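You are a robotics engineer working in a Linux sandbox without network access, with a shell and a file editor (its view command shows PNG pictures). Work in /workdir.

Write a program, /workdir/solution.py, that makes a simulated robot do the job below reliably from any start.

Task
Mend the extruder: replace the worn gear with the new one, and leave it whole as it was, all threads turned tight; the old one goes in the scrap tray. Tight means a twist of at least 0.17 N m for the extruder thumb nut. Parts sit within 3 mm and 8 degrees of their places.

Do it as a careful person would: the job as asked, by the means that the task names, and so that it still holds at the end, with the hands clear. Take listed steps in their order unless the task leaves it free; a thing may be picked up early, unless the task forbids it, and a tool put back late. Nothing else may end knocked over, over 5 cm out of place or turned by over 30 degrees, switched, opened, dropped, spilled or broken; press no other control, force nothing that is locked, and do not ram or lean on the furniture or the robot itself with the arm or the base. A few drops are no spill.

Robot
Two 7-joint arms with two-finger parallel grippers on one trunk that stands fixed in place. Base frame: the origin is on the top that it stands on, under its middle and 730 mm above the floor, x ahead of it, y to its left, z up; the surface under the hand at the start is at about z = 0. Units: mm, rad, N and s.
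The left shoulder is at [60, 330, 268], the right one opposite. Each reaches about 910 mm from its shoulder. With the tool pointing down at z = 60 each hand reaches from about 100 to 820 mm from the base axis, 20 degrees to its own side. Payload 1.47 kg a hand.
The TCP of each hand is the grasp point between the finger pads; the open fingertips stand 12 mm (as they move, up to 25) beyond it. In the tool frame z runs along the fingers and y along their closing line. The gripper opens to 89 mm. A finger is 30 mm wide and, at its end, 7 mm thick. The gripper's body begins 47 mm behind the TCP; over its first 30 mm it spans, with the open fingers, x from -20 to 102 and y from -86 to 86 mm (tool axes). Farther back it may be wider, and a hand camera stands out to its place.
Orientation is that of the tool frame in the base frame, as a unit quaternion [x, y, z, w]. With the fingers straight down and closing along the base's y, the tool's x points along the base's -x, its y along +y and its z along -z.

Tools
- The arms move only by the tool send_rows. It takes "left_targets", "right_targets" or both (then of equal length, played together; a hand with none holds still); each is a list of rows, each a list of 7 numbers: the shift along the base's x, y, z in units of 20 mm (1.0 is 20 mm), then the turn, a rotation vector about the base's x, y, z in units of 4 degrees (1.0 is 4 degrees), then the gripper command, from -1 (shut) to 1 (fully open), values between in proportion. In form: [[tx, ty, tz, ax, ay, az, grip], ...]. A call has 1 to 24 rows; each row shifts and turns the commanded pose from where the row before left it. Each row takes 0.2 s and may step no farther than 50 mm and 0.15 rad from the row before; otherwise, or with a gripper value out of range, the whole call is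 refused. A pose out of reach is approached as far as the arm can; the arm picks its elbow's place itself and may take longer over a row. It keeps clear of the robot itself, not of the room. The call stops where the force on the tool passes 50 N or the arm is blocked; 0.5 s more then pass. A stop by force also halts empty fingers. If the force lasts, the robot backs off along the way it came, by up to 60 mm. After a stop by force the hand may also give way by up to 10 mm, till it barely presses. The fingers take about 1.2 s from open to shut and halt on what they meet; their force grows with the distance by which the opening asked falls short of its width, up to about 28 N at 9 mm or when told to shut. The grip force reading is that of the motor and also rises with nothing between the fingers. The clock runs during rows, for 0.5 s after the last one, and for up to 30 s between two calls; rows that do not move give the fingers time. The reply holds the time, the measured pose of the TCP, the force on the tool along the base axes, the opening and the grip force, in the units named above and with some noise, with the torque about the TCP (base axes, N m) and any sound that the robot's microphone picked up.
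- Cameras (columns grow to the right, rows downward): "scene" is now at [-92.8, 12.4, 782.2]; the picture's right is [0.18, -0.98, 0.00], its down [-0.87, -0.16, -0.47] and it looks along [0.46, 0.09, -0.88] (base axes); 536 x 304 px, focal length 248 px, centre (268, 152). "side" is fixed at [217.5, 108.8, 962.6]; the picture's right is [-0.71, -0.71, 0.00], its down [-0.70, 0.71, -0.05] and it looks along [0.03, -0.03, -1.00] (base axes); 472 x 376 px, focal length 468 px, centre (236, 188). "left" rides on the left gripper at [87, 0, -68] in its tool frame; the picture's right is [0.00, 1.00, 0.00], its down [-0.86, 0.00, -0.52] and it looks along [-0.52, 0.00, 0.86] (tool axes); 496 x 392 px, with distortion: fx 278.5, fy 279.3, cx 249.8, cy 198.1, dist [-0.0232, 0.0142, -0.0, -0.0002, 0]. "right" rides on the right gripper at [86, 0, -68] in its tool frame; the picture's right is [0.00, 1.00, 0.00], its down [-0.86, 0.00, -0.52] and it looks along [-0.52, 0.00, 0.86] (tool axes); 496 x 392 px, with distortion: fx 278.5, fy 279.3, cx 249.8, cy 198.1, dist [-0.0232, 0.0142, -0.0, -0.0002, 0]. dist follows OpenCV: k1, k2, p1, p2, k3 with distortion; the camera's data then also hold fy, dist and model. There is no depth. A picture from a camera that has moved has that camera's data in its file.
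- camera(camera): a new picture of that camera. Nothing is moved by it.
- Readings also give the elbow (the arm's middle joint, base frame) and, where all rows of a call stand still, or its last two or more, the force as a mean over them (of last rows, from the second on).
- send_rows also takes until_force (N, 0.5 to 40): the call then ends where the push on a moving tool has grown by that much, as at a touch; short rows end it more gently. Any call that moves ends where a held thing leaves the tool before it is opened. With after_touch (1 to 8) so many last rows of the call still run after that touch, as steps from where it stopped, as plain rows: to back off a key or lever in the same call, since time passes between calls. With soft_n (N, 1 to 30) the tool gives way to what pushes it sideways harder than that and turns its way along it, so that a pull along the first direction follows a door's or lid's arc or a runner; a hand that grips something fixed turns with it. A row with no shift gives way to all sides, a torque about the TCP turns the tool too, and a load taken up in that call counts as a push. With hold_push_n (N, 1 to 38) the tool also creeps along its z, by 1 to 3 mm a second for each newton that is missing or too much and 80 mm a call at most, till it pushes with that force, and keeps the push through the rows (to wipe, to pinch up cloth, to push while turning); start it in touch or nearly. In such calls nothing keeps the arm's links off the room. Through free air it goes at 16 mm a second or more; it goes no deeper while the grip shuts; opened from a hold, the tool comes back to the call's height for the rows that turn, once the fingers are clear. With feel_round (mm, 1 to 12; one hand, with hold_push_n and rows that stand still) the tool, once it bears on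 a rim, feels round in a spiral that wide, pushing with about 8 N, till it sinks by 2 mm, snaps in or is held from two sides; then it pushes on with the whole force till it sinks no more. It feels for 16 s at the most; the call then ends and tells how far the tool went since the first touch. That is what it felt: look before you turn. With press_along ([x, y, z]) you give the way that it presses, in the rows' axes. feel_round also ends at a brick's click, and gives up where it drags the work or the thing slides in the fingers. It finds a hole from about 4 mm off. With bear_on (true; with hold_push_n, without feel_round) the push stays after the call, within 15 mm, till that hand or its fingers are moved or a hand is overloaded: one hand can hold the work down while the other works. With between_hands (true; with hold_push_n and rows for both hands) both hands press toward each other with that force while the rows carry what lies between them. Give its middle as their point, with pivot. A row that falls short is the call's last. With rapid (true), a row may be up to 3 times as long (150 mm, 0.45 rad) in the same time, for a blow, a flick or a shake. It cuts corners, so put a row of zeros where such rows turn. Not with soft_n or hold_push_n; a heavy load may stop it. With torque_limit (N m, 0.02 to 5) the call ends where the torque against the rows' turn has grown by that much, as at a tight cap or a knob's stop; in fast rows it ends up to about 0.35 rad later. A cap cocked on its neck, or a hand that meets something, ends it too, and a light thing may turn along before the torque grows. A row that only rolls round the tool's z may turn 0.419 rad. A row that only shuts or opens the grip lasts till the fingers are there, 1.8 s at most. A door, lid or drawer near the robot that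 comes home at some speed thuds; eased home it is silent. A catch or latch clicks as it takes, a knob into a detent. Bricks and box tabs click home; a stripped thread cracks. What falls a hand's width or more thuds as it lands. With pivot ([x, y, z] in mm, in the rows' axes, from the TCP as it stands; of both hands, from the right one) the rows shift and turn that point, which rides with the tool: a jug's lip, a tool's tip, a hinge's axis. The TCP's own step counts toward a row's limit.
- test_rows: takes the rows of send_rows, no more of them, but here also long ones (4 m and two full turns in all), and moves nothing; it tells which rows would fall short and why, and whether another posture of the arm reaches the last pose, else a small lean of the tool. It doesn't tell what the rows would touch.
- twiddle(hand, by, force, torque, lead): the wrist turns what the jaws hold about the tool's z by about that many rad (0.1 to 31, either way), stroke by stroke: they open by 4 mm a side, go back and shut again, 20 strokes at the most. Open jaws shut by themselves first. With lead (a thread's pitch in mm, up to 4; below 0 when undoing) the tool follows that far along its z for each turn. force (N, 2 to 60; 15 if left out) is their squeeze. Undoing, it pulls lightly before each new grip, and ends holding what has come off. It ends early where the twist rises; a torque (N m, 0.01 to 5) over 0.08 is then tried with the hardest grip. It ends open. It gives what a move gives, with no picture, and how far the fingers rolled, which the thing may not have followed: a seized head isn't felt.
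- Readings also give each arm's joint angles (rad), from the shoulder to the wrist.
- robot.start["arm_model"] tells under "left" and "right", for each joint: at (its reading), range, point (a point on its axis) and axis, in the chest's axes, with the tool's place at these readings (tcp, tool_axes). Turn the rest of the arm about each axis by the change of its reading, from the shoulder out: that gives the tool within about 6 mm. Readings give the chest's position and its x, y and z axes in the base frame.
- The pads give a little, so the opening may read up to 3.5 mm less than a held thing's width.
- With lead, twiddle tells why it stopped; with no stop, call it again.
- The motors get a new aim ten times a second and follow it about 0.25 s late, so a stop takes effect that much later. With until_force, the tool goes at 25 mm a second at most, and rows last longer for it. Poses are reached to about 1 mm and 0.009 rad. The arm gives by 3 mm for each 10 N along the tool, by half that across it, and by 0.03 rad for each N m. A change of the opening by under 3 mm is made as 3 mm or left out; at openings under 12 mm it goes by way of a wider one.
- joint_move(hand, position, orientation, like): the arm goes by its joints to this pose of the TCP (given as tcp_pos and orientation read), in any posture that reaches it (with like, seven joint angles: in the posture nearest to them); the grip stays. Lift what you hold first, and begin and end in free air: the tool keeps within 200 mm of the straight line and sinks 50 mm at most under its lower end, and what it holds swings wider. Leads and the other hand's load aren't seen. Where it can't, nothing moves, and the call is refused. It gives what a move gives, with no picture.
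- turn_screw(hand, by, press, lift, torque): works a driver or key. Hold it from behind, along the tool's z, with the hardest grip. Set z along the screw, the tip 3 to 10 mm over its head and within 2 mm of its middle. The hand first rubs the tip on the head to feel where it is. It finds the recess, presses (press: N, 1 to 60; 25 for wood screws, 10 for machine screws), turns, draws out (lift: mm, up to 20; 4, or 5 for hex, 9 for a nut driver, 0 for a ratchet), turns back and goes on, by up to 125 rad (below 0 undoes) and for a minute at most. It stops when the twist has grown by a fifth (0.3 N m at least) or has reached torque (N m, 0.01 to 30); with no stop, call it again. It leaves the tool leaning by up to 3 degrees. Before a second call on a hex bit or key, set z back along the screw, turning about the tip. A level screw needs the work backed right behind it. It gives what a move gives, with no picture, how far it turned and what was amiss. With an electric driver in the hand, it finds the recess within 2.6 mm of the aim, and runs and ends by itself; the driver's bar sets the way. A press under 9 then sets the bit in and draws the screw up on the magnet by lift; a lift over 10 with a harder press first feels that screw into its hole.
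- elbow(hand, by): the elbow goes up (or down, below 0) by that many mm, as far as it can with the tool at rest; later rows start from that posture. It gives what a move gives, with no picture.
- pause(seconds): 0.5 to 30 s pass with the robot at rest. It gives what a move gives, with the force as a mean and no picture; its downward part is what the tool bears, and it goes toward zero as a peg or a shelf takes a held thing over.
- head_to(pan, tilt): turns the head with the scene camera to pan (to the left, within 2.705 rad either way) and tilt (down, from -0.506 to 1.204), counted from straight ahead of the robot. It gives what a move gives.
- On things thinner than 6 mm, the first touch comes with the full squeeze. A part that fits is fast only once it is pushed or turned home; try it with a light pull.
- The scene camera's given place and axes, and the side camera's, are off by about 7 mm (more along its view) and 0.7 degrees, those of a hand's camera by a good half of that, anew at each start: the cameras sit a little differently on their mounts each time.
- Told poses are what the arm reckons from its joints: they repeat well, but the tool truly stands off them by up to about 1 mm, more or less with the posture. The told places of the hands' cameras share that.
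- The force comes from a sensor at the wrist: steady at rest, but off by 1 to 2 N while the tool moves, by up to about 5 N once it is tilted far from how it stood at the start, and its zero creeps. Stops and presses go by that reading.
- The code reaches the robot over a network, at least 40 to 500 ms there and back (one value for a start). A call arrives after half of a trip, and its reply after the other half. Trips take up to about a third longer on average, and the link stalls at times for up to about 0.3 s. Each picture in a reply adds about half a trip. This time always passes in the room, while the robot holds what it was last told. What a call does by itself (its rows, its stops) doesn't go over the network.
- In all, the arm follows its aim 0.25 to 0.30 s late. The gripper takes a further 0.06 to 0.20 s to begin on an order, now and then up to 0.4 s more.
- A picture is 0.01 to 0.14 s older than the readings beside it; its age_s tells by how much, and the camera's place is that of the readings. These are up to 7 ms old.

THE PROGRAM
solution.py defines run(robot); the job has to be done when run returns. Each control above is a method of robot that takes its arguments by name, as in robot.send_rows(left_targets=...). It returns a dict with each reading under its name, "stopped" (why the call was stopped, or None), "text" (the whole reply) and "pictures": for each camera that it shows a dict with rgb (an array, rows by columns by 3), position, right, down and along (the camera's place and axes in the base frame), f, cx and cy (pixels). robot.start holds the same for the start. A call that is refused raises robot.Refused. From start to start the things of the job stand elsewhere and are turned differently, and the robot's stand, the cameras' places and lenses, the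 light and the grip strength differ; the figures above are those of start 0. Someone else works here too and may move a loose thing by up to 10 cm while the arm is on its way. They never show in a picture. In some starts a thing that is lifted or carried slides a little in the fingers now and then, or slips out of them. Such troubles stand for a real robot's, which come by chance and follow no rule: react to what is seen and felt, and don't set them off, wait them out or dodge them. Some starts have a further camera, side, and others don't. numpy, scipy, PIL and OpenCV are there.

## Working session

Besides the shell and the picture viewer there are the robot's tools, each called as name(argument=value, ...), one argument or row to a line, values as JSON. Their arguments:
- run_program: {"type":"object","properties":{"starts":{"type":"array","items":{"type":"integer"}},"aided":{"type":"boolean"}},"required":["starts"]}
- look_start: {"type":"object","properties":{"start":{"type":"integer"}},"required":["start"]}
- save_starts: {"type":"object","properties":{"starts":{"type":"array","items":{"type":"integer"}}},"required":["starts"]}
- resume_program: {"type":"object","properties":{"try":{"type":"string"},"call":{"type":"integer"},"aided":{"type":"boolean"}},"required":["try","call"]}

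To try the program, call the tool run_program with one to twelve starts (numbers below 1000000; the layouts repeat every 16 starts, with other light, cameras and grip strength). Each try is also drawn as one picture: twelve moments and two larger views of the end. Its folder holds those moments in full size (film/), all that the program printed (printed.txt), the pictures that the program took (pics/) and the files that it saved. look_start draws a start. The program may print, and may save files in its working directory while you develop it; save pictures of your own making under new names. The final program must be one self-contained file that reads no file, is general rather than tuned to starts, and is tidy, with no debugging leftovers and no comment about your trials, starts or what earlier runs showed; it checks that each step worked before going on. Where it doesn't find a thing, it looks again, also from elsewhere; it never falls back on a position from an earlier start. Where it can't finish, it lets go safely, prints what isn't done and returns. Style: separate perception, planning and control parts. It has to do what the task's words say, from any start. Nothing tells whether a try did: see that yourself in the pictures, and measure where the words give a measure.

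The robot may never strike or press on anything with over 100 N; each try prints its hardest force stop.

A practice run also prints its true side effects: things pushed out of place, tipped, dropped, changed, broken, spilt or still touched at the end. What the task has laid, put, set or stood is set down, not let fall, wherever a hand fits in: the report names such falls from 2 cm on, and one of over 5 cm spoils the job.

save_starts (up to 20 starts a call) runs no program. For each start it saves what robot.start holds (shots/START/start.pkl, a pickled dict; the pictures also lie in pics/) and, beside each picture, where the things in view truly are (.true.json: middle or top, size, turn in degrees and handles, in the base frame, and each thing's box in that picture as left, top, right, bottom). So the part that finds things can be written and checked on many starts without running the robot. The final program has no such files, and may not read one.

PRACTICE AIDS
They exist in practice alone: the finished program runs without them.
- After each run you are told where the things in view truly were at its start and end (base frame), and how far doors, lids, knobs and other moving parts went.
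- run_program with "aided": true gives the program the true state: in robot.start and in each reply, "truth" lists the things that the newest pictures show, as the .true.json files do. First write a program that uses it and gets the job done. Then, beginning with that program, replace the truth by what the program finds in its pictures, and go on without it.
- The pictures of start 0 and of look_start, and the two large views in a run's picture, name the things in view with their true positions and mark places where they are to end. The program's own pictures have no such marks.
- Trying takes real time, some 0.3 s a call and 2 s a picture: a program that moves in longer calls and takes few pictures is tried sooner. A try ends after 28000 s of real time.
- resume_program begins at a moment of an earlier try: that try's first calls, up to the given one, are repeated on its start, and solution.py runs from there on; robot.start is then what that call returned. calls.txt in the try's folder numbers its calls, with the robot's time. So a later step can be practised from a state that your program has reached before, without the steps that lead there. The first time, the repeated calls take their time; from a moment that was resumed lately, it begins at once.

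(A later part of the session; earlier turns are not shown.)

run_program(
  starts=[180,181,182,183,184,185,186,187,188,189,190,191],
  aided=false,
)

```text
start 180: the program ran to its end; ended at 680 s after 509 calls; force stops 0; side effects: none; picture: runs/034_start180/film.png
truly, at the start (base frame, mm): extruder motor middle [281.0, 137.0, 50.0], turned -89.0 degrees; new gear middle [372.0, -1.0, 10.0], turned 25.0 degrees; extruder cover middle [281.0, 137.0, 84.0], turned -89.0 degrees; extruder thumb nut middle [281.0, 173.0, 94.0], turned -89.0 degrees; extruder thumb nut middle [282.0, 101.0, 94.0], turned -89.0 degrees; shaft spinner middle [281.0, 137.0, 98.0], turned -89.0 degrees; scrap top [264.0, -81.0, 13.0], turned 48.0 degrees; spares kit board middle [318.0, -123.0, 9.0], turned -90.0 degrees; scrap tray middle [264.0, -81.0, 20.0], turned 48.0 degrees; fixings kit board middle [298.0, 378.0, 10.0], turned -90.0 degrees; extruder leaflet middle [581.0, 140.0, 133.0], turned -89.0 degrees; orange cloth middle [299.0, 609.0, 13.0], its own corners [[205.0, 715.0, 1.0], [213.0, 515.0, 1.0], [399.0, 520.0, 1.0], [372.0, 700.0, 8.0]], 40% lying open; teal t-shirt middle [317.0, -378.0, 42.0], its own corners (two of the hem, then the upper outer ends) [[222.0, -388.0, 2.0], [338.0, -365.0, 1.0], [222.0, -452.0, 10.0], [240.0, -314.0, 3.0]], the middle of its top edge [401.0, -430.0, 10.0], 11% lying open
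truly, at the end (base frame, mm): extruder motor middle [281.0, 137.0, 50.0], turned -89.0 degrees; new gear middle [282.0, 137.0, 68.0], turned 58.0 degrees; extruder cover middle [282.0, 137.0, 84.0], turned -88.0 degrees; extruder thumb nut middle [281.0, 173.0, 94.0], turned 51.0 degrees; extruder thumb nut middle [282.0, 101.0, 94.0], turned 176.0 degrees; shaft spinner middle [281.0, 137.0, 98.0], turned -93.0 degrees; worn gear middle [273.0, -70.0, 23.0], turned -119.0 degrees; scrap top [264.0, -81.0, 13.0], turned 48.0 degrees; scrap tray middle [264.0, -81.0, 20.0], turned 48.0 degrees; spares kit board middle [318.0, -123.0, 9.0], turned -90.0 degrees; orange cloth middle [299.0, 609.0, 13.0], its own corners [[205.0, 715.0, 1.0], [213.0, 515.0, 1.0], [399.0, 520.0, 1.0], [372.0, 700.0, 8.0]], 40% lying open; teal t-shirt middle [317.0, -378.0, 42.0], its own corners (two of the hem, then the upper outer ends) [[222.0, -388.0, 2.0], [338.0, -365.0, 1.0], [222.0, -452.0, 10.0], [240.0, -314.0, 3.0]], the middle of its top edge [401.0, -430.0, 10.0], 11% lying open; fixings kit board middle [298.0, 378.0, 10.0], turned -90.0 degrees; extruder leaflet middle [581.0, 140.0, 133.0], turned -89.0 degrees
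Done: find the extruder, the tray and the new gear.
Done: have the new gear standing ready.
Done: take off the spinner.
Done: take off the thumb nut 1.
Done: take off the thumb nut 2.
Done: take off the cover.
Done: put the worn gear in the scrap tray.
Done: fit the new gear.
Done: fit the cover.
The thumb nut 1 is tight at 0.26 N m.
Done: fit the thumb nut 1.
The thumb nut 2 is tight at 0.25 N m.
Done: fit the thumb nut 2.
Done: fit the spinner.
Done: see that the worn gear is still in the tray.
The extruder is mended.

start 181: the program ran to its end; ended at 756 s after 549 calls; force stops 0; side effects: none; picture: runs/034_start181/film.png
truly, at the start (base frame, mm): extruder motor middle [279.0, 127.0, 50.0], turned -90.0 degrees; new gear middle [228.0, 11.0, 8.0], turned -166.0 degrees; extruder cover middle [279.0, 127.0, 84.0], turned -90.0 degrees; extruder thumb nut middle [279.0, 163.0, 94.0], turned -90.0 degrees; extruder thumb nut middle [279.0, 91.0, 94.0], turned -90.0 degrees; shaft spinner middle [279.0, 127.0, 98.0], turned -90.0 degrees; scrap top [396.0, -113.0, 13.0], turned -38.0 degrees; fixings kit board middle [288.0, 362.0, 10.0], turned -62.0 degrees; extruder leaflet middle [579.0, 127.0, 133.0], turned -90.0 degrees; scrap tray middle [396.0, -113.0, 20.0], turned -38.0 degrees; orange cloth middle [299.0, 609.0, 13.0], its own corners [[205.0, 715.0, 1.0], [213.0, 515.0, 1.0], [399.0, 520.0, 1.0], [372.0, 700.0, 8.0]], 40% lying open; spares kit board middle [318.0, -123.0, 9.0], turned -90.0 degrees
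truly, at the end (base frame, mm): extruder motor middle [279.0, 127.0, 50.0], turned -90.0 degrees; new gear middle [279.0, 127.0, 68.0], turned -173.0 degrees; extruder cover middle [279.0, 128.0, 84.0], turned -90.0 degrees; extruder thumb nut middle [279.0, 163.0, 94.0], turned 23.0 degrees; extruder thumb nut middle [278.0, 91.0, 94.0], turned 128.0 degrees; shaft spinner middle [279.0, 127.0, 98.0], turned -91.0 degrees; worn gear middle [395.0, -115.0, 23.0], turned -120.0 degrees; scrap top [396.0, -113.0, 13.0], turned -38.0 degrees; scrap tray middle [396.0, -113.0, 20.0], turned -38.0 degrees; spares kit board middle [318.0, -123.0, 9.0], turned -90.0 degrees; orange cloth middle [299.0, 609.0, 13.0], its own corners [[205.0, 715.0, 1.0], [213.0, 515.0, 1.0], [399.0, 520.0, 1.0], [372.0, 700.0, 8.0]], 40% lying open; extruder leaflet middle [579.0, 127.0, 133.0], turned -90.0 degrees; teal t-shirt middle [317.0, -378.0, 42.0], its own corners (two of the hem, then the upper outer ends) [[222.0, -388.0, 2.0], [338.0, -365.0, 1.0], [222.0, -452.0, 10.0], [240.0, -314.0, 3.0]], the middle of its top edge [401.0, -430.0, 10.0], 11% lying open; fixings kit board middle [288.0, 362.0, 10.0], turned -62.0 degrees
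Done: find the extruder, the tray and the new gear.
Done: have the new gear standing ready.
Done: take off the spinner.
Done: take off the thumb nut 1.
Done: take off the thumb nut 2.
Done: take off the cover.
Done: put the worn gear in the scrap tray.
Done: fit the new gear.
Done: fit the cover.
The thumb nut 1 is tight at 0.26 N m.
Done: fit the thumb nut 1.
The thumb nut 2 is tight at 0.26 N m.
Done: fit the thumb nut 2.
Done: fit the spinner.
Done: see that the worn gear is still in the tray.
The extruder is mended.

start 182: the program ran to its end; ended at 798 s after 506 calls; force stops 0; side effects: none; picture: runs/034_start182/film.png
truly, at the start (base frame, mm): extruder motor middle [151.0, 51.0, 50.0], turned -73.0 degrees; new gear middle [244.0, -21.0, 19.0], turned 26.0 degrees; extruder cover middle [151.0, 51.0, 84.0], turned -73.0 degrees; extruder thumb nut middle [140.0, 85.0, 94.0], turned -73.0 degrees; extruder thumb nut middle [161.0, 16.0, 94.0], turned -73.0 degrees; shaft spinner middle [151.0, 51.0, 98.0], turned -73.0 degrees; scrap top [313.0, -82.0, 13.0], turned -48.0 degrees; scrap tray middle [313.0, -82.0, 20.0], turned -48.0 degrees; spares kit board middle [318.0, -123.0, 9.0], turned -90.0 degrees; extruder leaflet middle [607.0, 123.0, 133.0], turned -108.0 degrees; fixings kit board middle [315.0, 355.0, 10.0], turned -91.0 degrees; teal t-shirt middle [317.0, -378.0, 42.0], its own corners (two of the hem, then the upper outer ends) [[222.0, -388.0, 2.0], [338.0, -365.0, 1.0], [222.0, -452.0, 10.0], [240.0, -314.0, 3.0]], the middle of its top edge [401.0, -430.0, 10.0], 11% lying open
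truly, at the end (base frame, mm): extruder motor middle [151.0, 51.0, 50.0], turned -73.0 degrees; new gear middle [151.0, 50.0, 68.0], turned 28.0 degrees; extruder cover middle [150.0, 51.0, 84.0], turned -73.0 degrees; extruder thumb nut middle [140.0, 85.0, 94.0], turned 53.0 degrees; extruder thumb nut middle [161.0, 16.0, 94.0], turned -35.0 degrees; shaft spinner middle [151.0, 51.0, 98.0], turned -75.0 degrees; worn gear middle [310.0, -85.0, 23.0], turned -120.0 degrees; scrap top [313.0, -82.0, 13.0], turned -48.0 degrees; scrap tray middle [313.0, -82.0, 20.0], turned -48.0 degrees; spares kit board middle [318.0, -123.0, 9.0], turned -90.0 degrees; orange cloth middle [299.0, 609.0, 13.0], its own corners [[205.0, 715.0, 1.0], [213.0, 515.0, 1.0], [399.0, 520.0, 1.0], [372.0, 700.0, 8.0]], 40% lying open; teal t-shirt middle [317.0, -378.0, 42.0], its own corners (two of the hem, then the upper outer ends) [[222.0, -388.0, 2.0], [338.0, -365.0, 1.0], [222.0, -452.0, 10.0], [240.0, -314.0, 3.0]], the middle of its top edge [401.0, -430.0, 10.0], 11% lying open; extruder leaflet middle [607.0, 123.0, 133.0], turned -108.0 degrees; fixings kit board middle [315.0, 355.0, 10.0], turned -91.0 degrees
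Done: find the extruder, the tray and the new gear.
Done: have the new gear standing ready.
Done: take off the spinner.
Done: take off the thumb nut 1.
Done: take off the thumb nut 2.
Done: take off the cover.
Done: put the worn gear in the scrap tray.
Done: fit the new gear.
Done: fit the cover.
The thumb nut 1 is tight at 0.25 N m.
Done: fit the thumb nut 1.
The thumb nut 2 is tight at 0.24 N m.
Done: fit the thumb nut 2.
Done: fit the spinner.
Done: see that the worn gear is still in the tray.
The extruder is mended.

start 183: the program ran to its end; ended at 722 s after 544 calls; force stops 0; side effects: none; picture: runs/034_start183/film.png
truly, at the start (base frame, mm): extruder motor middle [279.0, 127.0, 50.0], turned -90.0 degrees; new gear middle [253.0, 4.0, 8.0], turned -175.0 degrees; extruder cover middle [279.0, 127.0, 84.0], turned -90.0 degrees; extruder thumb nut middle [279.0, 163.0, 94.0], turned -90.0 degrees; extruder thumb nut middle [279.0, 91.0, 94.0], turned -90.0 degrees; shaft spinner middle [279.0, 127.0, 98.0], turned -90.0 degrees; scrap top [384.0, -104.0, 13.0], turned 116.0 degrees; extruder leaflet middle [579.0, 127.0, 133.0], turned -90.0 degrees; scrap tray middle [384.0, -104.0, 20.0], turned 116.0 degrees; fixings kit board middle [298.0, 378.0, 10.0], turned -90.0 degrees; spares kit board middle [318.0, -123.0, 9.0], turned -90.0 degrees; orange cloth middle [299.0, 609.0, 13.0], its own corners [[205.0, 715.0, 1.0], [213.0, 515.0, 1.0], [399.0, 520.0, 1.0], [372.0, 700.0, 8.0]], 40% lying open; red parts tray middle [827.0, 502.0, 143.0], turned -135.0 degrees
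truly, at the end (base frame, mm): extruder motor middle [279.0, 127.0, 50.0], turned -91.0 degrees; new gear middle [279.0, 127.0, 68.0], turned -137.0 degrees; extruder cover middle [279.0, 127.0, 84.0], turned -91.0 degrees; extruder thumb nut middle [280.0, 163.0, 94.0], turned 9.0 degrees; extruder thumb nut middle [279.0, 91.0, 94.0], turned 9.0 degrees; shaft spinner middle [279.0, 127.0, 98.0], turned -91.0 degrees; worn gear middle [372.0, -110.0, 23.0], turned -150.0 degrees; scrap top [384.0, -104.0, 13.0], turned 116.0 degrees; scrap tray middle [384.0, -104.0, 20.0], turned 116.0 degrees; spares kit board middle [318.0, -123.0, 9.0], turned -90.0 degrees; orange cloth middle [299.0, 609.0, 13.0], its own corners [[205.0, 715.0, 1.0], [213.0, 515.0, 1.0], [399.0, 520.0, 1.0], [372.0, 700.0, 8.0]], 40% lying open; extruder leaflet middle [579.0, 127.0, 133.0], turned -90.0 degrees; teal t-shirt middle [317.0, -378.0, 42.0], its own corners (two of the hem, then the upper outer ends) [[222.0, -388.0, 2.0], [338.0, -365.0, 1.0], [222.0, -452.0, 10.0], [240.0, -314.0, 3.0]], the middle of its top edge [401.0, -430.0, 10.0], 11% lying open; fixings kit board middle [298.0, 378.0, 10.0], turned -90.0 degrees
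Done: find the extruder, the tray and the new gear.
Done: have the new gear standing ready.
Done: take off the spinner.
Done: take off the thumb nut 1.
Done: take off the thumb nut 2.
Done: take off the cover.
Done: put the worn gear in the scrap tray.
Done: fit the new gear.
Done: fit the cover.
The thumb nut 1 is tight at 0.25 N m.
Done: fit the thumb nut 1.
Setback: the thumb nut 2 slid in the fingers.
The thumb nut 2 is tight at 0.24 N m.
Done: fit the thumb nut 2.
Done: fit the spinner.
Done: see that the worn gear is still in the tray.
The extruder is mended.

start 184: the program ran to its end; ended at 836 s after 531 calls; force stops 0; side effects: none; picture: runs/034_start184/film.png
truly, at the start (base frame, mm): extruder motor middle [279.0, 127.0, 50.0], turned -90.0 degrees; new gear middle [311.0, -34.0, 19.0], turned 35.0 degrees; extruder cover middle [279.0, 127.0, 84.0], turned -90.0 degrees; extruder thumb nut middle [279.0, 163.0, 94.0], turned -90.0 degrees; extruder thumb nut middle [279.0, 91.0, 94.0], turned -90.0 degrees; shaft spinner middle [279.0, 127.0, 98.0], turned -90.0 degrees; scrap top [323.0, -163.0, 13.0], turned -90.0 degrees; fixings kit board middle [298.0, 378.0, 10.0], turned -90.0 degrees; spares kit board middle [318.0, -123.0, 9.0], turned -90.0 degrees; scrap tray middle [323.0, -163.0, 20.0], turned -90.0 degrees; extruder leaflet middle [579.0, 127.0, 133.0], turned -90.0 degrees; orange cloth middle [299.0, 609.0, 13.0], its own corners [[205.0, 715.0, 1.0], [213.0, 515.0, 1.0], [399.0, 520.0, 1.0], [372.0, 700.0, 8.0]], 40% lying open; teal t-shirt middle [317.0, -378.0, 42.0], its own corners (two of the hem, then the upper outer ends) [[222.0, -388.0, 2.0], [338.0, -365.0, 1.0], [222.0, -452.0, 10.0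], [240.0, -314.0, 3.0]], the middle of its top edge [401.0, -430.0, 10.0], 11% lying open
truly, at the end (base frame, mm): extruder motor middle [279.0, 127.0, 50.0], turned -90.0 degrees; new gear middle [279.0, 127.0, 68.0], turned 115.0 degrees; extruder cover middle [279.0, 127.0, 84.0], turned -90.0 degrees; extruder thumb nut middle [279.0, 163.0, 94.0], turned 26.0 degrees; extruder thumb nut middle [279.0, 91.0, 94.0], turned -45.0 degrees; shaft spinner middle [279.0, 127.0, 98.0], turned -92.0 degrees; worn gear middle [330.0, -163.0, 23.0], turned 175.0 degrees; scrap top [323.0, -163.0, 13.0], turned -90.0 degrees; scrap tray middle [323.0, -163.0, 20.0], turned -90.0 degrees; spares kit board middle [318.0, -123.0, 9.0], turned -90.0 degrees; teal t-shirt middle [317.0, -378.0, 42.0], its own corners (two of the hem, then the upper outer ends) [[222.0, -388.0, 2.0], [338.0, -365.0, 1.0], [222.0, -452.0, 10.0], [240.0, -314.0, 3.0]], the middle of its top edge [401.0, -430.0, 10.0], 11% lying open; orange cloth middle [299.0, 609.0, 13.0], its own corners [[205.0, 715.0, 1.0], [213.0, 515.0, 1.0], [399.0, 520.0, 1.0], [372.0, 700.0, 8.0]], 40% lying open; fixings kit board middle [298.0, 378.0, 10.0], turned -90.0 degrees; extruder leaflet middle [579.0, 127.0, 133.0], turned -90.0 degrees
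Done: find the extruder, the tray and the new gear.
Done: have the new gear standing ready.
Done: take off the spinner.
Done: take off the thumb nut 1.
Done: take off the thumb nut 2.
Done: take off the cover.
Done: put the worn gear in the scrap tray.
Done: fit the new gear.
Done: fit the cover.
Setback: the thumb nut 1 was not where it had been.
The thumb nut 1 is tight at 0.26 N m.
Done: fit the thumb nut 1.
The thumb nut 2 is tight at 0.25 N m.
Done: fit the thumb nut 2.
Done: fit the spinner.
Done: see that the worn gear is still in the tray.
The extruder is mended.

start 185: the program ran to its end; ended at 745 s after 479 calls; force stops 0; side effects: none; picture: runs/034_start185/film.png
truly, at the start (base frame, mm): extruder motor middle [279.0, 127.0, 50.0], turned -90.0 degrees; new gear middle [311.0, -40.0, 19.0], turned -47.0 degrees; extruder cover middle [279.0, 127.0, 84.0], turned -90.0 degrees; extruder thumb nut middle [279.0, 163.0, 94.0], turned -90.0 degrees; extruder thumb nut middle [279.0, 91.0, 94.0], turned -90.0 degrees; shaft spinner middle [279.0, 127.0, 98.0], turned -90.0 degrees; scrap top [295.0, -117.0, 13.0], turned -47.0 degrees; extruder leaflet middle [579.0, 127.0, 133.0], turned -90.0 degrees; fixings kit board middle [298.0, 378.0, 10.0], turned -90.0 degrees; scrap tray middle [295.0, -117.0, 20.0], turned -47.0 degrees; spares kit board middle [318.0, -123.0, 9.0], turned -90.0 degrees; orange cloth middle [299.0, 609.0, 13.0], its own corners [[205.0, 715.0, 1.0], [213.0, 515.0, 1.0], [399.0, 520.0, 1.0], [372.0, 700.0, 8.0]], 40% lying open
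truly, at the end (base frame, mm): extruder motor middle [279.0, 127.0, 50.0], turned -90.0 degrees; new gear middle [279.0, 127.0, 68.0], turned -1.0 degrees; extruder cover middle [279.0, 128.0, 84.0], turned -90.0 degrees; extruder thumb nut middle [279.0, 163.0, 94.0], turned 67.0 degrees; extruder thumb nut middle [279.0, 91.0, 94.0], turned -108.0 degrees; shaft spinner middle [279.0, 127.0, 98.0], turned -90.0 degrees; worn gear middle [292.0, -119.0, 23.0], turned -121.0 degrees; scrap top [295.0, -117.0, 13.0], turned -47.0 degrees; scrap tray middle [295.0, -117.0, 20.0], turned -47.0 degrees; spares kit board middle [318.0, -123.0, 9.0], turned -90.0 degrees; orange cloth middle [299.0, 609.0, 13.0], its own corners [[205.0, 715.0, 1.0], [213.0, 515.0, 1.0], [399.0, 520.0, 1.0], [372.0, 700.0, 8.0]], 40% lying open; teal t-shirt middle [317.0, -378.0, 42.0], its own corners (two of the hem, then the upper outer ends) [[222.0, -388.0, 2.0], [338.0, -365.0, 1.0], [222.0, -452.0, 10.0], [240.0, -314.0, 3.0]], the middle of its top edge [401.0, -430.0, 10.0], 11% lying open; fixings kit board middle [298.0, 378.0, 10.0], turned -90.0 degrees; extruder leaflet middle [579.0, 127.0, 133.0], turned -90.0 degrees
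Done: find the extruder, the tray and the new gear.
Done: have the new gear standing ready.
Done: take off the spinner.
Done: take off the thumb nut 1.
Done: take off the thumb nut 2.
Done: take off the cover.
Done: put the worn gear in the scrap tray.
Done: fit the new gear.
Done: fit the cover.
The thumb nut 1 is tight at 0.24 N m.
Done: fit the thumb nut 1.
The thumb nut 2 is tight at 0.29 N m.
Done: fit the thumb nut 2.
Done: fit the spinner.
Done: see that the worn gear is still in the tray.
The extruder is mended.

start 186: the program ran to its end; ended at 643 s after 481 calls; force stops 0; side effects: none; picture: runs/034_start186/film.png
truly, at the start (base frame, mm): extruder motor middle [279.0, 127.0, 50.0], turned -90.0 degrees; new gear middle [388.0, -57.0, 19.0], turned -54.0 degrees; extruder cover middle [279.0, 127.0, 84.0], turned -90.0 degrees; extruder thumb nut middle [279.0, 163.0, 94.0], turned -90.0 degrees; extruder thumb nut middle [279.0, 91.0, 94.0], turned -90.0 degrees; shaft spinner middle [279.0, 127.0, 98.0], turned -90.0 degrees; scrap top [266.0, -78.0, 13.0], turned 58.0 degrees; extruder leaflet middle [579.0, 127.0, 133.0], turned -90.0 degrees; spares kit board middle [318.0, -123.0, 9.0], turned -90.0 degrees; fixings kit board middle [298.0, 378.0, 10.0], turned -90.0 degrees; scrap tray middle [266.0, -78.0, 20.0], turned 58.0 degrees; orange cloth middle [299.0, 609.0, 13.0], its own corners [[205.0, 715.0, 1.0], [213.0, 515.0, 1.0], [399.0, 520.0, 1.0], [372.0, 700.0, 8.0]], 40% lying open; teal t-shirt middle [317.0, -378.0, 42.0], its own corners (two of the hem, then the upper outer ends) [[222.0, -388.0, 2.0], [338.0, -365.0, 1.0], [222.0, -452.0, 10.0], [240.0, -314.0, 3.0]], the middle of its top edge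 [401.0, -430.0, 10.0], 11% lying open
truly, at the end (base frame, mm): extruder motor middle [279.0, 127.0, 50.0], turned -90.0 degrees; new gear middle [278.0, 127.0, 68.0], turned -99.0 degrees; extruder cover middle [279.0, 127.0, 84.0], turned -90.0 degrees; extruder thumb nut middle [279.0, 163.0, 94.0], turned 100.0 degrees; extruder thumb nut middle [279.0, 91.0, 94.0], turned -6.0 degrees; shaft spinner middle [279.0, 127.0, 98.0], turned -89.0 degrees; worn gear middle [277.0, -85.0, 23.0], turned -30.0 degrees; scrap top [266.0, -78.0, 13.0], turned 59.0 degrees; scrap tray middle [266.0, -78.0, 20.0], turned 59.0 degrees; spares kit board middle [318.0, -123.0, 9.0], turned -90.0 degrees; orange cloth middle [299.0, 609.0, 13.0], its own corners [[205.0, 715.0, 1.0], [213.0, 515.0, 1.0], [399.0, 520.0, 1.0], [372.0, 700.0, 8.0]], 40% lying open; teal t-shirt middle [317.0, -378.0, 42.0], its own corners (two of the hem, then the upper outer ends) [[222.0, -388.0, 2.0], [338.0, -365.0, 1.0], [222.0, -452.0, 10.0], [240.0, -314.0, 3.0]], the middle of its top edge [401.0, -430.0, 10.0], 11% lying open; fixings kit board middle [298.0, 378.0, 10.0], turned -90.0 degrees; extruder leaflet middle [579.0, 127.0, 133.0], turned -90.0 degrees
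Done: find the extruder, the tray and the new gear.
Done: have the new gear standing ready.
Done: take off the spinner.
Done: take off the thumb nut 1.
Done: take off the thumb nut 2.
Done: take off the cover.
Done: put the worn gear in the scrap tray.
Done: fit the new gear.
Done: fit the cover.
The thumb nut 1 is tight at 0.26 N m.
Done: fit the thumb nut 1.
The thumb nut 2 is tight at 0.26 N m.
Done: fit the thumb nut 2.
Done: fit the spinner.
Done: see that the worn gear is still in the tray.
The extruder is mended.

start 187: the program ran to its end; ended at 677 s after 487 calls; force stops 0; side effects: none; picture: runs/034_start187/film.png
truly, at the start (base frame, mm): extruder motor middle [172.0, 90.0, 50.0], turned -38.0 degrees; new gear middle [431.0, -110.0, 10.0], turned -52.0 degrees; extruder cover middle [172.0, 90.0, 84.0], turned -38.0 degrees; extruder thumb nut middle [143.0, 112.0, 94.0], turned -38.0 degrees; extruder thumb nut middle [200.0, 68.0, 94.0], turned -38.0 degrees; shaft spinner middle [172.0, 90.0, 98.0], turned -38.0 degrees; scrap top [265.0, -74.0, 13.0], turned 159.0 degrees; fixings kit board middle [312.0, 333.0, 10.0], turned -98.0 degrees; spares kit board middle [318.0, -123.0, 9.0], turned -90.0 degrees; extruder leaflet middle [607.0, 110.0, 133.0], turned -93.0 degrees; scrap tray middle [265.0, -74.0, 20.0], turned 159.0 degrees; orange cloth middle [299.0, 609.0, 13.0], its own corners [[205.0, 715.0, 1.0], [213.0, 515.0, 1.0], [399.0, 520.0, 1.0], [372.0, 700.0, 8.0]], 40% lying open; teal t-shirt middle [317.0, -378.0, 42.0], its own corners (two of the hem, then the upper outer ends) [[222.0, -388.0, 2.0], [338.0, -365.0, 1.0], [222.0, -452.0, 10.0], [240.0, -314.0, 3.0]], the middle of its top edge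 [401.0, -430.0, 10.0], 11% lying open; red parts tray middle [827.0, 502.0, 143.0], turned -135.0 degrees
truly, at the end (base frame, mm): extruder motor middle [172.0, 90.0, 50.0], turned -38.0 degrees; new gear middle [172.0, 90.0, 68.0], turned 30.0 degrees; extruder cover middle [172.0, 89.0, 84.0], turned -39.0 degrees; extruder thumb nut middle [143.0, 112.0, 94.0], turned 106.0 degrees; extruder thumb nut middle [200.0, 67.0, 94.0], turned 76.0 degrees; shaft spinner middle [172.0, 90.0, 98.0], turned -38.0 degrees; worn gear middle [278.0, -79.0, 23.0], turned -30.0 degrees; scrap top [265.0, -74.0, 13.0], turned 159.0 degrees; scrap tray middle [265.0, -74.0, 20.0], turned 159.0 degrees; spares kit board middle [318.0, -123.0, 9.0], turned -90.0 degrees; orange cloth middle [299.0, 609.0, 13.0], its own corners [[205.0, 715.0, 1.0], [213.0, 515.0, 1.0], [399.0, 520.0, 1.0], [372.0, 700.0, 8.0]], 40% lying open; teal t-shirt middle [317.0, -378.0, 42.0], its own corners (two of the hem, then the upper outer ends) [[222.0, -388.0, 2.0], [338.0, -365.0, 1.0], [222.0, -452.0, 10.0], [240.0, -314.0, 3.0]], the middle of its top edge [401.0, -430.0, 10.0], 11% lying open; fixings kit board middle [312.0, 333.0, 10.0], turned -98.0 degrees; extruder leaflet middle [607.0, 110.0, 133.0], turned -93.0 degrees
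Done: find the extruder, the tray and the new gear.
Done: have the new gear standing ready.
Done: take off the spinner.
Done: take off the thumb nut 1.
Done: take off the thumb nut 2.
Done: take off the cover.
Done: put the worn gear in the scrap tray.
Setback: the new gear was not where it had been.
Done: fit the new gear.
Done: fit the cover.
The thumb nut 1 is tight at 0.27 N m.
Done: fit the thumb nut 1.
The thumb nut 2 is tight at 0.24 N m.
Done: fit the thumb nut 2.
Done: fit the spinner.
Done: see that the worn gear is still in the tray.
The extruder is mended.

start 188: the program ran to its end; ended at 876 s after 581 calls; force stops 0; side effects: none; picture: runs/034_start188/film.png
truly, at the start (base frame, mm): extruder motor middle [279.0, 127.0, 50.0], turned -90.0 degrees; new gear middle [203.0, 1.0, 10.0], turned 116.0 degrees; extruder cover middle [279.0, 127.0, 84.0], turned -90.0 degrees; extruder thumb nut middle [279.0, 163.0, 94.0], turned -90.0 degrees; extruder thumb nut middle [279.0, 91.0, 94.0], turned -90.0 degrees; shaft spinner middle [279.0, 127.0, 98.0], turned -90.0 degrees; scrap top [421.0, -125.0, 11.0], turned 101.0 degrees; scrap tray middle [422.0, -125.0, 17.0], turned 101.0 degrees; spares kit board middle [318.0, -123.0, 9.0], turned -90.0 degrees; extruder leaflet middle [579.0, 127.0, 133.0], turned -90.0 degrees; fixings kit board middle [298.0, 378.0, 10.0], turned -90.0 degrees; red parts tray middle [827.0, 502.0, 143.0], turned -135.0 degrees; teal t-shirt middle [317.0, -378.0, 42.0], its own corners (two of the hem, then the upper outer ends) [[222.0, -388.0, 2.0], [338.0, -365.0, 1.0], [222.0, -452.0, 10.0], [240.0, -314.0, 3.0]], the middle of its top edge [401.0, -430.0, 10.0], 11% lying open
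truly, at the end (base frame, mm): extruder motor middle [279.0, 127.0, 50.0], turned -90.0 degrees; new gear middle [279.0, 127.0, 68.0], turned -90.0 degrees; extruder cover middle [279.0, 127.0, 84.0], turned -90.0 degrees; extruder thumb nut middle [279.0, 163.0, 94.0], turned 80.0 degrees; extruder thumb nut middle [279.0, 91.0, 94.0], turned -114.0 degrees; shaft spinner middle [279.0, 127.0, 98.0], turned -90.0 degrees; worn gear middle [440.0, -152.0, 18.0], turned -101.0 degrees; scrap top [429.0, -128.0, 9.0], turned 93.0 degrees; scrap tray middle [430.0, -128.0, 16.0], turned 93.0 degrees; spares kit board middle [318.0, -123.0, 9.0], turned -90.0 degrees; orange cloth middle [299.0, 609.0, 13.0], its own corners [[205.0, 715.0, 1.0], [213.0, 515.0, 1.0], [399.0, 520.0, 1.0], [372.0, 700.0, 8.0]], 40% lying open; extruder leaflet middle [579.0, 127.0, 133.0], turned -90.0 degrees; teal t-shirt middle [317.0, -378.0, 42.0], its own corners (two of the hem, then the upper outer ends) [[222.0, -388.0, 2.0], [338.0, -365.0, 1.0], [222.0, -452.0, 10.0], [240.0, -314.0, 3.0]], the middle of its top edge [401.0, -430.0, 10.0], 11% lying open; fixings kit board middle [298.0, 378.0, 10.0], turned -90.0 degrees
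Done: find the extruder, the tray and the new gear.
Done: have the new gear standing ready.
Done: take off the spinner.
Done: take off the thumb nut 1.
Done: take off the thumb nut 2.
Done: take off the cover.
Done: put the worn gear in the scrap tray.
Setback: the new gear was not where it had been.
Done: fit the new gear.
Done: fit the cover.
The thumb nut 1 is tight at 0.25 N m.
Done: fit the thumb nut 1.
The thumb nut 2 is tight at 0.28 N m.
Done: fit the thumb nut 2.
Done: fit the spinner.
Done: see that the worn gear is still in the tray.
The extruder is mended.

start 189: the program ran to its end; ended at 630 s after 481 calls; force stops 0; side effects: none; picture: runs/034_start189/film.png
truly, at the start (base frame, mm): extruder motor middle [279.0, 127.0, 50.0], turned -90.0 degrees; new gear middle [337.0, 4.0, 10.0], turned -24.0 degrees; extruder cover middle [279.0, 127.0, 84.0], turned -90.0 degrees; extruder thumb nut middle [279.0, 163.0, 94.0], turned -90.0 degrees; extruder thumb nut middle [279.0, 91.0, 94.0], turned -90.0 degrees; shaft spinner middle [279.0, 127.0, 98.0], turned -90.0 degrees; scrap top [397.0, -146.0, 13.0], turned 101.0 degrees; scrap tray middle [397.0, -146.0, 20.0], turned 101.0 degrees; spares kit board middle [318.0, -123.0, 9.0], turned -90.0 degrees; extruder leaflet middle [579.0, 127.0, 133.0], turned -90.0 degrees; fixings kit board middle [298.0, 378.0, 10.0], turned -90.0 degrees; teal t-shirt middle [317.0, -378.0, 42.0], its own corners (two of the hem, then the upper outer ends) [[222.0, -388.0, 2.0], [338.0, -365.0, 1.0], [222.0, -452.0, 10.0], [240.0, -314.0, 3.0]], the middle of its top edge [401.0, -430.0, 10.0], 11% lying open
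truly, at the end (base frame, mm): extruder motor middle [278.0, 127.0, 50.0], turned -90.0 degrees; new gear middle [278.0, 127.0, 68.0], turned 21.0 degrees; extruder cover middle [278.0, 128.0, 84.0], turned -90.0 degrees; extruder thumb nut middle [278.0, 163.0, 94.0], turned -110.0 degrees; extruder thumb nut middle [278.0, 91.0, 94.0], turned -66.0 degrees; shaft spinner middle [278.0, 127.0, 98.0], turned -91.0 degrees; worn gear middle [395.0, -147.0, 23.0], turned -150.0 degrees; scrap top [397.0, -146.0, 13.0], turned 101.0 degrees; scrap tray middle [397.0, -146.0, 20.0], turned 101.0 degrees; spares kit board middle [318.0, -123.0, 9.0], turned -90.0 degrees; orange cloth middle [299.0, 609.0, 13.0], its own corners [[205.0, 715.0, 1.0], [213.0, 515.0, 1.0], [399.0, 520.0, 1.0], [372.0, 700.0, 8.0]], 40% lying open; teal t-shirt middle [317.0, -378.0, 42.0], its own corners (two of the hem, then the upper outer ends) [[222.0, -388.0, 2.0], [338.0, -365.0, 1.0], [222.0, -452.0, 10.0], [240.0, -314.0, 3.0]], the middle of its top edge [401.0, -430.0, 10.0], 11% lying open; extruder leaflet middle [579.0, 127.0, 133.0], turned -90.0 degrees; fixings kit board middle [298.0, 378.0, 10.0], turned -90.0 degrees
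Done: find the extruder, the tray and the new gear.
Done: have the new gear standing ready.
Done: take off the spinner.
Done: take off the thumb nut 1.
Done: take off the thumb nut 2.
Done: take off the cover.
Done: put the worn gear in the scrap tray.
Done: fit the new gear.
Done: fit the cover.
The thumb nut 1 is tight at 0.27 N m.
Done: fit the thumb nut 1.
The thumb nut 2 is tight at 0.26 N m.
Done: fit the thumb nut 2.
Done: fit the spinner.
Done: see that the worn gear is still in the tray.
The extruder is mended.

start 190: the program ran to its end; ended at 1264 s after 970 calls; force stops 0; side effects: none; picture: runs/034_start190/film.png
truly, at the start (base frame, mm): extruder motor middle [188.0, 143.0, 50.0], turned -139.0 degrees; new gear middle [200.0, -38.0, 10.0], turned -44.0 degrees; extruder cover middle [188.0, 143.0, 84.0], turned -139.0 degrees; extruder thumb nut middle [215.0, 167.0, 94.0], turned -139.0 degrees; extruder thumb nut middle [161.0, 120.0, 94.0], turned -139.0 degrees; shaft spinner middle [188.0, 143.0, 98.0], turned -139.0 degrees; scrap top [342.0, -109.0, 13.0], turned 57.0 degrees; extruder leaflet middle [598.0, 145.0, 133.0], turned -74.0 degrees; scrap tray middle [342.0, -109.0, 20.0], turned 57.0 degrees; spares kit board middle [318.0, -123.0, 9.0], turned -90.0 degrees; orange cloth middle [299.0, 609.0, 13.0], its own corners [[205.0, 715.0, 1.0], [213.0, 515.0, 1.0], [399.0, 520.0, 1.0], [372.0, 700.0, 8.0]], 40% lying open; fixings kit board middle [298.0, 378.0, 10.0], turned -90.0 degrees
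truly, at the end (base frame, mm): extruder motor middle [188.0, 143.0, 50.0], turned -138.0 degrees; new gear middle [188.0, 143.0, 68.0], turned -124.0 degrees; extruder cover middle [188.0, 143.0, 84.0], turned -139.0 degrees; extruder thumb nut middle [215.0, 167.0, 94.0], turned -38.0 degrees; extruder thumb nut middle [161.0, 119.0, 95.0], turned -7.0 degrees; shaft spinner middle [188.0, 143.0, 98.0], turned -137.0 degrees; worn gear middle [339.0, -107.0, 23.0], turned 141.0 degrees; scrap top [342.0, -109.0, 13.0], turned 57.0 degrees; scrap tray middle [342.0, -109.0, 20.0], turned 57.0 degrees; spares kit board middle [318.0, -123.0, 9.0], turned -90.0 degrees; orange cloth middle [299.0, 609.0, 13.0], its own corners [[205.0, 715.0, 1.0], [213.0, 515.0, 1.0], [399.0, 520.0, 1.0], [372.0, 700.0, 8.0]], 40% lying open; teal t-shirt middle [317.0, -378.0, 42.0], its own corners (two of the hem, then the upper outer ends) [[222.0, -388.0, 2.0], [338.0, -365.0, 1.0], [222.0, -452.0, 10.0], [240.0, -314.0, 3.0]], the middle of its top edge [401.0, -430.0, 10.0], 11% lying open; fixings kit board middle [298.0, 378.0, 10.0], turned -90.0 degrees; extruder leaflet middle [598.0, 145.0, 133.0], turned -74.0 degrees
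Done: find the extruder, the tray and the new gear.
Done: have the new gear standing ready.
Setback: the right hand was stopped on its way (stopped in row 5 (right hand): the held thing left the tool; the commanded pose is now the measured one).
Done: take off the spinner.
Done: take off the thumb nut 1.
Done: take off the thumb nut 2.
Done: take off the cover.
Done: put the worn gear in the scrap tray.
Setback: the new gear was not where it had been.
Done: fit the new gear.
Done: fit the cover.
The thumb nut 1 is tight at 0.25 N m.
Done: fit the thumb nut 1.
The thumb nut 2 is tight at 0.27 N m.
Done: fit the thumb nut 2.
Setback: the spinner does not go down on its seat.
Setback: the spinner slid in the fingers.
Setback: the spinner does not go down on its seat.
Setback: the spinner does not go down on its seat.
Setback: the spinner does not go down on its seat.
Setback: the spinner slid in the fingers.
Done: fit the spinner.
Done: see that the worn gear is still in the tray.
The extruder is mended.

start 191: the program ran to its end; ended at 773 s after 482 calls; force stops 0; side effects: none; picture: runs/034_start191/film.png
truly, at the start (base frame, mm): extruder motor middle [157.0, 77.0, 50.0], turned -47.0 degrees; new gear middle [401.0, -71.0, 19.0], turned 75.0 degrees; extruder cover middle [157.0, 77.0, 84.0], turned -47.0 degrees; extruder thumb nut middle [133.0, 103.0, 94.0], turned -47.0 degrees; extruder thumb nut middle [182.0, 50.0, 94.0], turned -47.0 degrees; shaft spinner middle [157.0, 77.0, 98.0], turned -47.0 degrees; scrap top [337.0, -142.0, 13.0], turned 38.0 degrees; scrap tray middle [337.0, -142.0, 20.0], turned 38.0 degrees; spares kit board middle [318.0, -123.0, 9.0], turned -90.0 degrees; fixings kit board middle [286.0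, 262.0, 10.0], turned -92.0 degrees; extruder leaflet middle [625.0, 88.0, 133.0], turned -90.0 degrees; teal t-shirt middle [317.0, -378.0, 42.0], its own corners (two of the hem, then the upper outer ends) [[222.0, -388.0, 2.0], [338.0, -365.0, 1.0], [222.0, -452.0, 10.0], [240.0, -314.0, 3.0]], the middle of its top edge [401.0, -430.0, 10.0], 11% lying open
truly, at the end (base frame, mm): extruder motor middle [157.0, 76.0, 50.0], turned -48.0 degrees; new gear middle [157.0, 76.0, 68.0], turned 89.0 degrees; extruder cover middle [157.0, 77.0, 84.0], turned -47.0 degrees; extruder thumb nut middle [133.0, 103.0, 94.0], turned 23.0 degrees; extruder thumb nut middle [181.0, 50.0, 94.0], turned 81.0 degrees; shaft spinner middle [157.0, 76.0, 98.0], turned -47.0 degrees; worn gear middle [340.0, -145.0, 23.0], turned -60.0 degrees; scrap top [337.0, -142.0, 13.0], turned 38.0 degrees; scrap tray middle [337.0, -142.0, 20.0], turned 38.0 degrees; spares kit board middle [318.0, -123.0, 9.0], turned -90.0 degrees; orange cloth middle [299.0, 609.0, 13.0], its own corners [[205.0, 715.0, 1.0], [213.0, 515.0, 1.0], [399.0, 520.0, 1.0], [372.0, 700.0, 8.0]], 40% lying open; teal t-shirt middle [317.0, -378.0, 42.0], its own corners (two of the hem, then the upper outer ends) [[222.0, -388.0, 2.0], [338.0, -365.0, 1.0], [222.0, -452.0, 10.0], [240.0, -314.0, 3.0]], the middle of its top edge [401.0, -430.0, 10.0], 11% lying open; extruder leaflet middle [625.0, 88.0, 133.0], turned -90.0 degrees
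Done: find the extruder, the tray and the new gear.
Done: have the new gear standing ready.
Done: take off the spinner.
Done: take off the thumb nut 1.
Done: take off the thumb nut 2.
Done: take off the cover.
Done: put the worn gear in the scrap tray.
Done: fit the new gear.
Setback: the cover was not where it had been.
Done: fit the cover.
The thumb nut 1 is tight at 0.27 N m.
Done: fit the thumb nut 1.
The thumb nut 2 is tight at 0.25 N m.
Done: fit the thumb nut 2.
Done: fit the spinner.
Done: see that the worn gear is still in the tray.
The extruder is mended.
```

```bash
cd /workdir; md5sum solution.py dev/solution_034.py; ls runs/034_start190 runs/034_start190/film; ls runs/034_start190/pics | wc -l; ls runs/034_start190/pics | tail -8; tail -5 runs/034_start190/calls.txt; cat dev/mont.py
```

```text
77ecd345f7cec917f99273c59412d3de  solution.py
77ecd345f7cec917f99273c59412d3de  dev/solution_034.py
runs/034_start190:
calls.txt
film
film.png
pics
printed.txt
solution.py

runs/034_start190/film:
00_0s.png
01_46s.png
02_84s.png
03_135s.png
04_211s.png
05_292s.png
06_445s.png
07_580s.png
08_715s.png
09_886s.png
10_1054s.png
11_1264s.png
246
981_right.json
981_right.png
983_right.json
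983_right.png
988_right.json
988_right.png
995_right.json
995_right.png
966 1258.6 s test_rows
967 1261.7 s send_rows
968 1261.8 s camera
969 1262.5 s camera
970 1264.0 s send_rows
import sys,cv2,numpy as np
# usage: mont.py out cols scale rot files...
out,cols,sc,rot=sys.argv[1],int(sys.argv[2]),float(sys.argv[3]),int(sys.argv[4])
ims=[]
for f in sys.argv[5:]:
    im=cv2.imread(f)
    if rot: im=cv2.rotate(im,cv2.ROTATE_180)
    im=cv2.resize(im,None,fx=sc,fy=sc,interpolation=cv2.INTER_CUBIC)
    cv2.putText(im,f.split('/')[-1][:-4],(4,16),0,0.5,(0,0,255),1)
    ims.append(im)
h=max(i.shape[0] for i in ims);w=max(i.shape[1] for i in ims)
ims=[cv2.copyMakeBorder(i,0,h-i.shape[0],0,w-i.shape[1],0) for i in ims]
while len(ims)%cols: ims.append(np.zeros_like(ims[0]))
cv2.imwrite(out,np.vstack([np.hstack(ims[i:i+cols]) for i in range(0,len(ims),cols)]))
```

View /workdir/runs/034_start190/film.png

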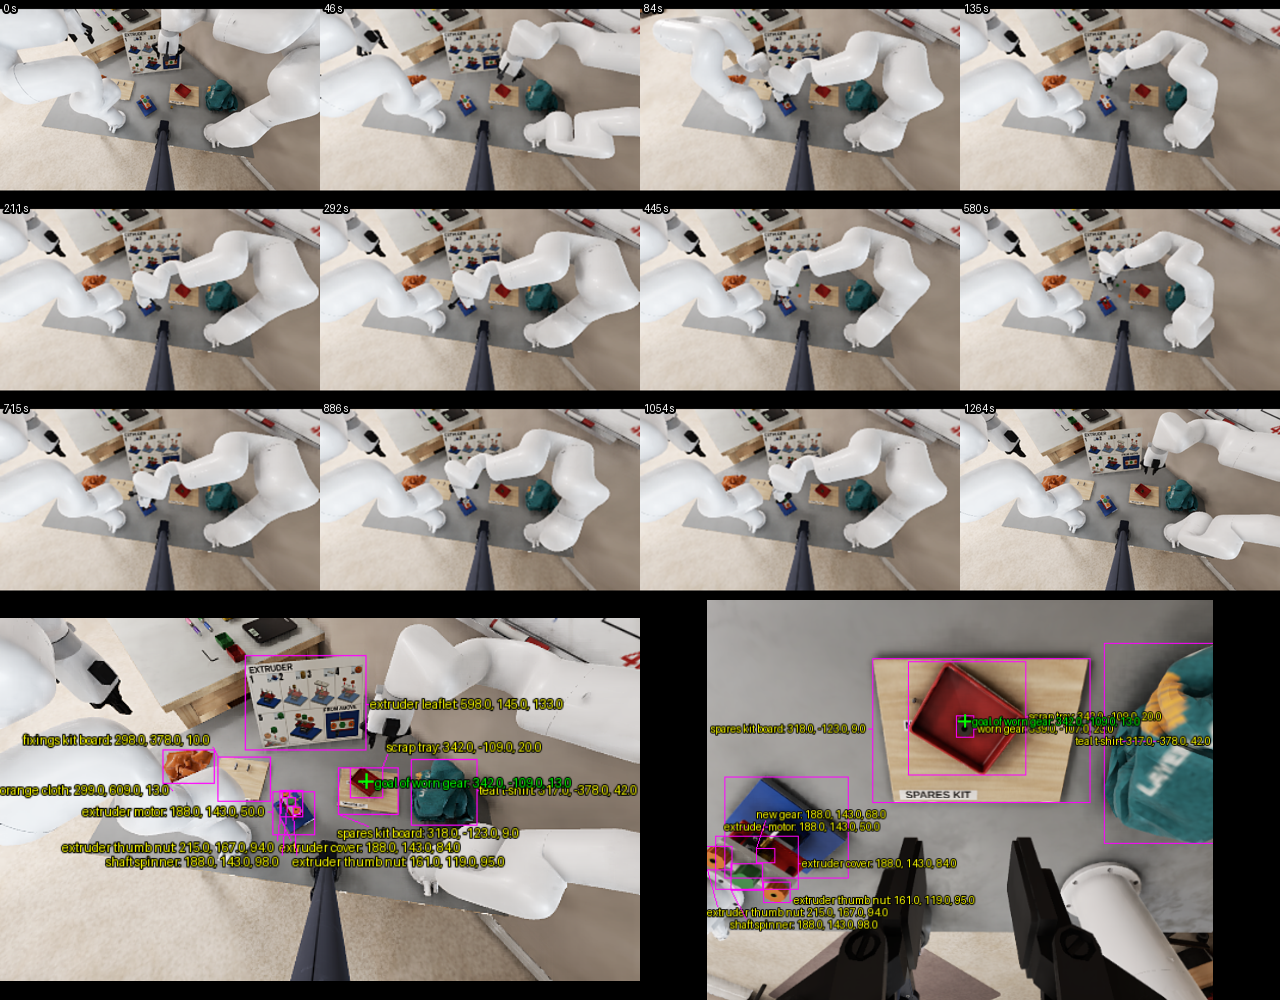

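```bash
cd /workdir; grep -n "Part(" -A1 src/d_scene.py | head -20; sed -n 186,212p src/b_geometry.py; grep -n camera runs/034_start190/calls.txt | awk '$2>760' | awk '{printf "%s@%s ", $1,$2}' | sed 's/[0-9]*://g'; echo; ls runs/034_start190/pics/*.png | sed 's/.*\///' | tr '\n' ' '
```

```text
93:        self.spinner = Part('spinner', SPINNER, Pose((0., 0., 97.5)), -4.8, 1.5)
94:        self.nuts = [Part(f'thumb nut {i + 1}', NUT, Pose((x, 0., 94.5)), -2.3, THREAD) for i, x in enumerate(STUDS)]
95:        self.cover = Part('cover', COVER, Pose((0., 0., 84.)), -2.2)
96:        self.worn = Part('worn gear', WORN_GEAR, Pose((0., 0., 68.)), 1.)
97:        self.new = Part('new gear', NEW_GEAR, Pose((0., 0., 68.)), 1., state=LOST)
98-        self.parts = [self.spinner, *self.nuts, self.cover, self.worn, self.new]
        return self.width * np.hypot(*direction[:2]) + self.height * abs(direction[2])


STUDS = (36., -36.)
SPINNER = Shape('green', 25., 25., 15., 60., [Prism(circle(13., 6, 1.8), -7.5, 7.5, 'green'), Hole(2.6, -7.5, -1)])
NUT = Shape('orange', 25., 25., 13., 30.,
            [Prism(circle(12.5, 12, 0.9, 72), -3.6, 6.4, 'orange'), Hole(3., 6.4), Hole(3., -6.5, -1)])
COVER = Shape('white', 92., 34., 8., 180., [Prism(rectangle(92., 34.2), -4., 4., 'white')]
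              + [Hole(3.3, 4., at=(x, 0.)) for x in (0., *STUDS)])
NEW_GEAR = Shape('brass', 18., 18., 20., 0.,
                 [Prism(circle(9.), -2., 10., 'brass'), Prism(circle(8.5), -9.8, -2., 'brass'),
                  Hole(2.6, 10.), Hole(2.6, -10., -1)])
WORN_GEAR = Shape('dark', 18., 18., 20., 0., [Prism(circle(9.), -10., 10., 'dark')])
TRAY = Shape('red', 100., 80., 22., 180., [Prism(rectangle(100., 80.), -11., 11., 'red')])
TRAY_FLOOR = -7.
TRAY_WALLS = [Prism(rectangle(100., 80.), -11., TRAY_FLOOR),
              *[Prism(rectangle(100., 3.), -11., 11., at=(0., y)) for y in (38.5, -38.5)],
              *[Prism(rectangle(3., 80.), -11., 11., at=(x, 0.)) for x in (48.5, -48.5)]]

SHAFT_TOP = 99.
THREAD, PITCH = 6., 1.
FOOT = Prism(rectangle(130., 100.), 0., 12.)
BASE = Prism(rectangle(130.2, 100.2), 11., 12., 'blue')
BRACKET = Prism(rectangle(90.5, 44.4), 53.7, 57.7, 'red')
LEVER_KNOB = np.array([-17., -39., 76.])
EXTRUDER = [BASE, BRACKET,
            Prism(rectangle(52., 52.), 12., 24.),
666@823.9 670@827.8 672@829.7 677@836.4 681@841.8 683@843.0 758@958.2 762@962.4 764@964.3 769@971.0 773@976.5 775@977.6 784@1002.6 787@1005.5 792@1012.8 797@1018.6 799@1020.5 804@1027.2 808@1032.2 810@1033.3 823@1058.7 825@1059.9 838@1086.3 840@1087.4 855@1119.5 858@1122.2 863@1130.4 869@1137.4 872@1139.6 875@1142.5 879@1147.1 881@1149.8 886@1156.3 896@1170.7 901@1179.9 909@1188.7 912@1190.7 915@1193.6 919@1199.4 921@1201.3 926@1207.9 933@1217.0 938@1226.1 945@1233.0 947@1234.8 952@1241.4 957@1247.2 959@1248.4 965@1258.2 968@1261.8 969@1262.5 
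000_left.png 000_right.png 000_scene.png 000_side.png 019_right.png 035_right.png 039_right.png 048_right.png 052_right.png 058_right.png 064_right.png 070_right.png 073_right.png 074_right.png 079_right.png 083_right.png 087_right.png 090_right.png 1000_right.png 1008_right.png 1010_right.png 1015_right.png 1020_right.png 1022_right.png 1028_right.png 1031_right.png 1032_right.png 126_right.png 137_right.png 140_right.png 144_right.png 148_right.png 151_right.png 156_right.png 165_right.png 171_right.png 183_right.png 185_right.png 294_right.png 299_right.png 304_right.png 308_right.png 310_right.png 490_right.png 494_right.png 500_right.png 505_right.png 507_right.png 515_right.png 519_right.png 525_right.png 529_right.png 531_right.png 539_right.png 543_right.png 546_right.png 548_right.png 556_right.png 557_right.png 561_right.png 563_right.png 568_right.png 571_right.png 574_right.png 578_right.png 580_right.png 585_right.png 591_right.png 593_right.png 599_right.png 603_right.png 605_right.png 610_right.png 614_right.png 616_right.png 623_right.png 627_right.png 629_right.png 634_right.png 638_right.png 640_right.png 721_right.png 725_right.png 727_right.png 732_right.png 737_right.png 739_right.png 816_right.png 820_right.png 822_right.png 827_right.png 831_right.png 833_right.png 843_right.png 846_right.png 851_right.png 856_right.png 858_right.png 863_right.png 867_right.png 869_right.png 883_right.png 885_right.png 898_right.png 900_right.png 916_right.png 919_right.png 924_right.png 930_right.png 933_right.png 936_right.png 940_right.png 942_right.png 947_right.png 958_right.png 963_right.png 971_right.png 974_right.png 977_right.png 981_right.png 983_right.png 988_right.png 995_right.png 
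```

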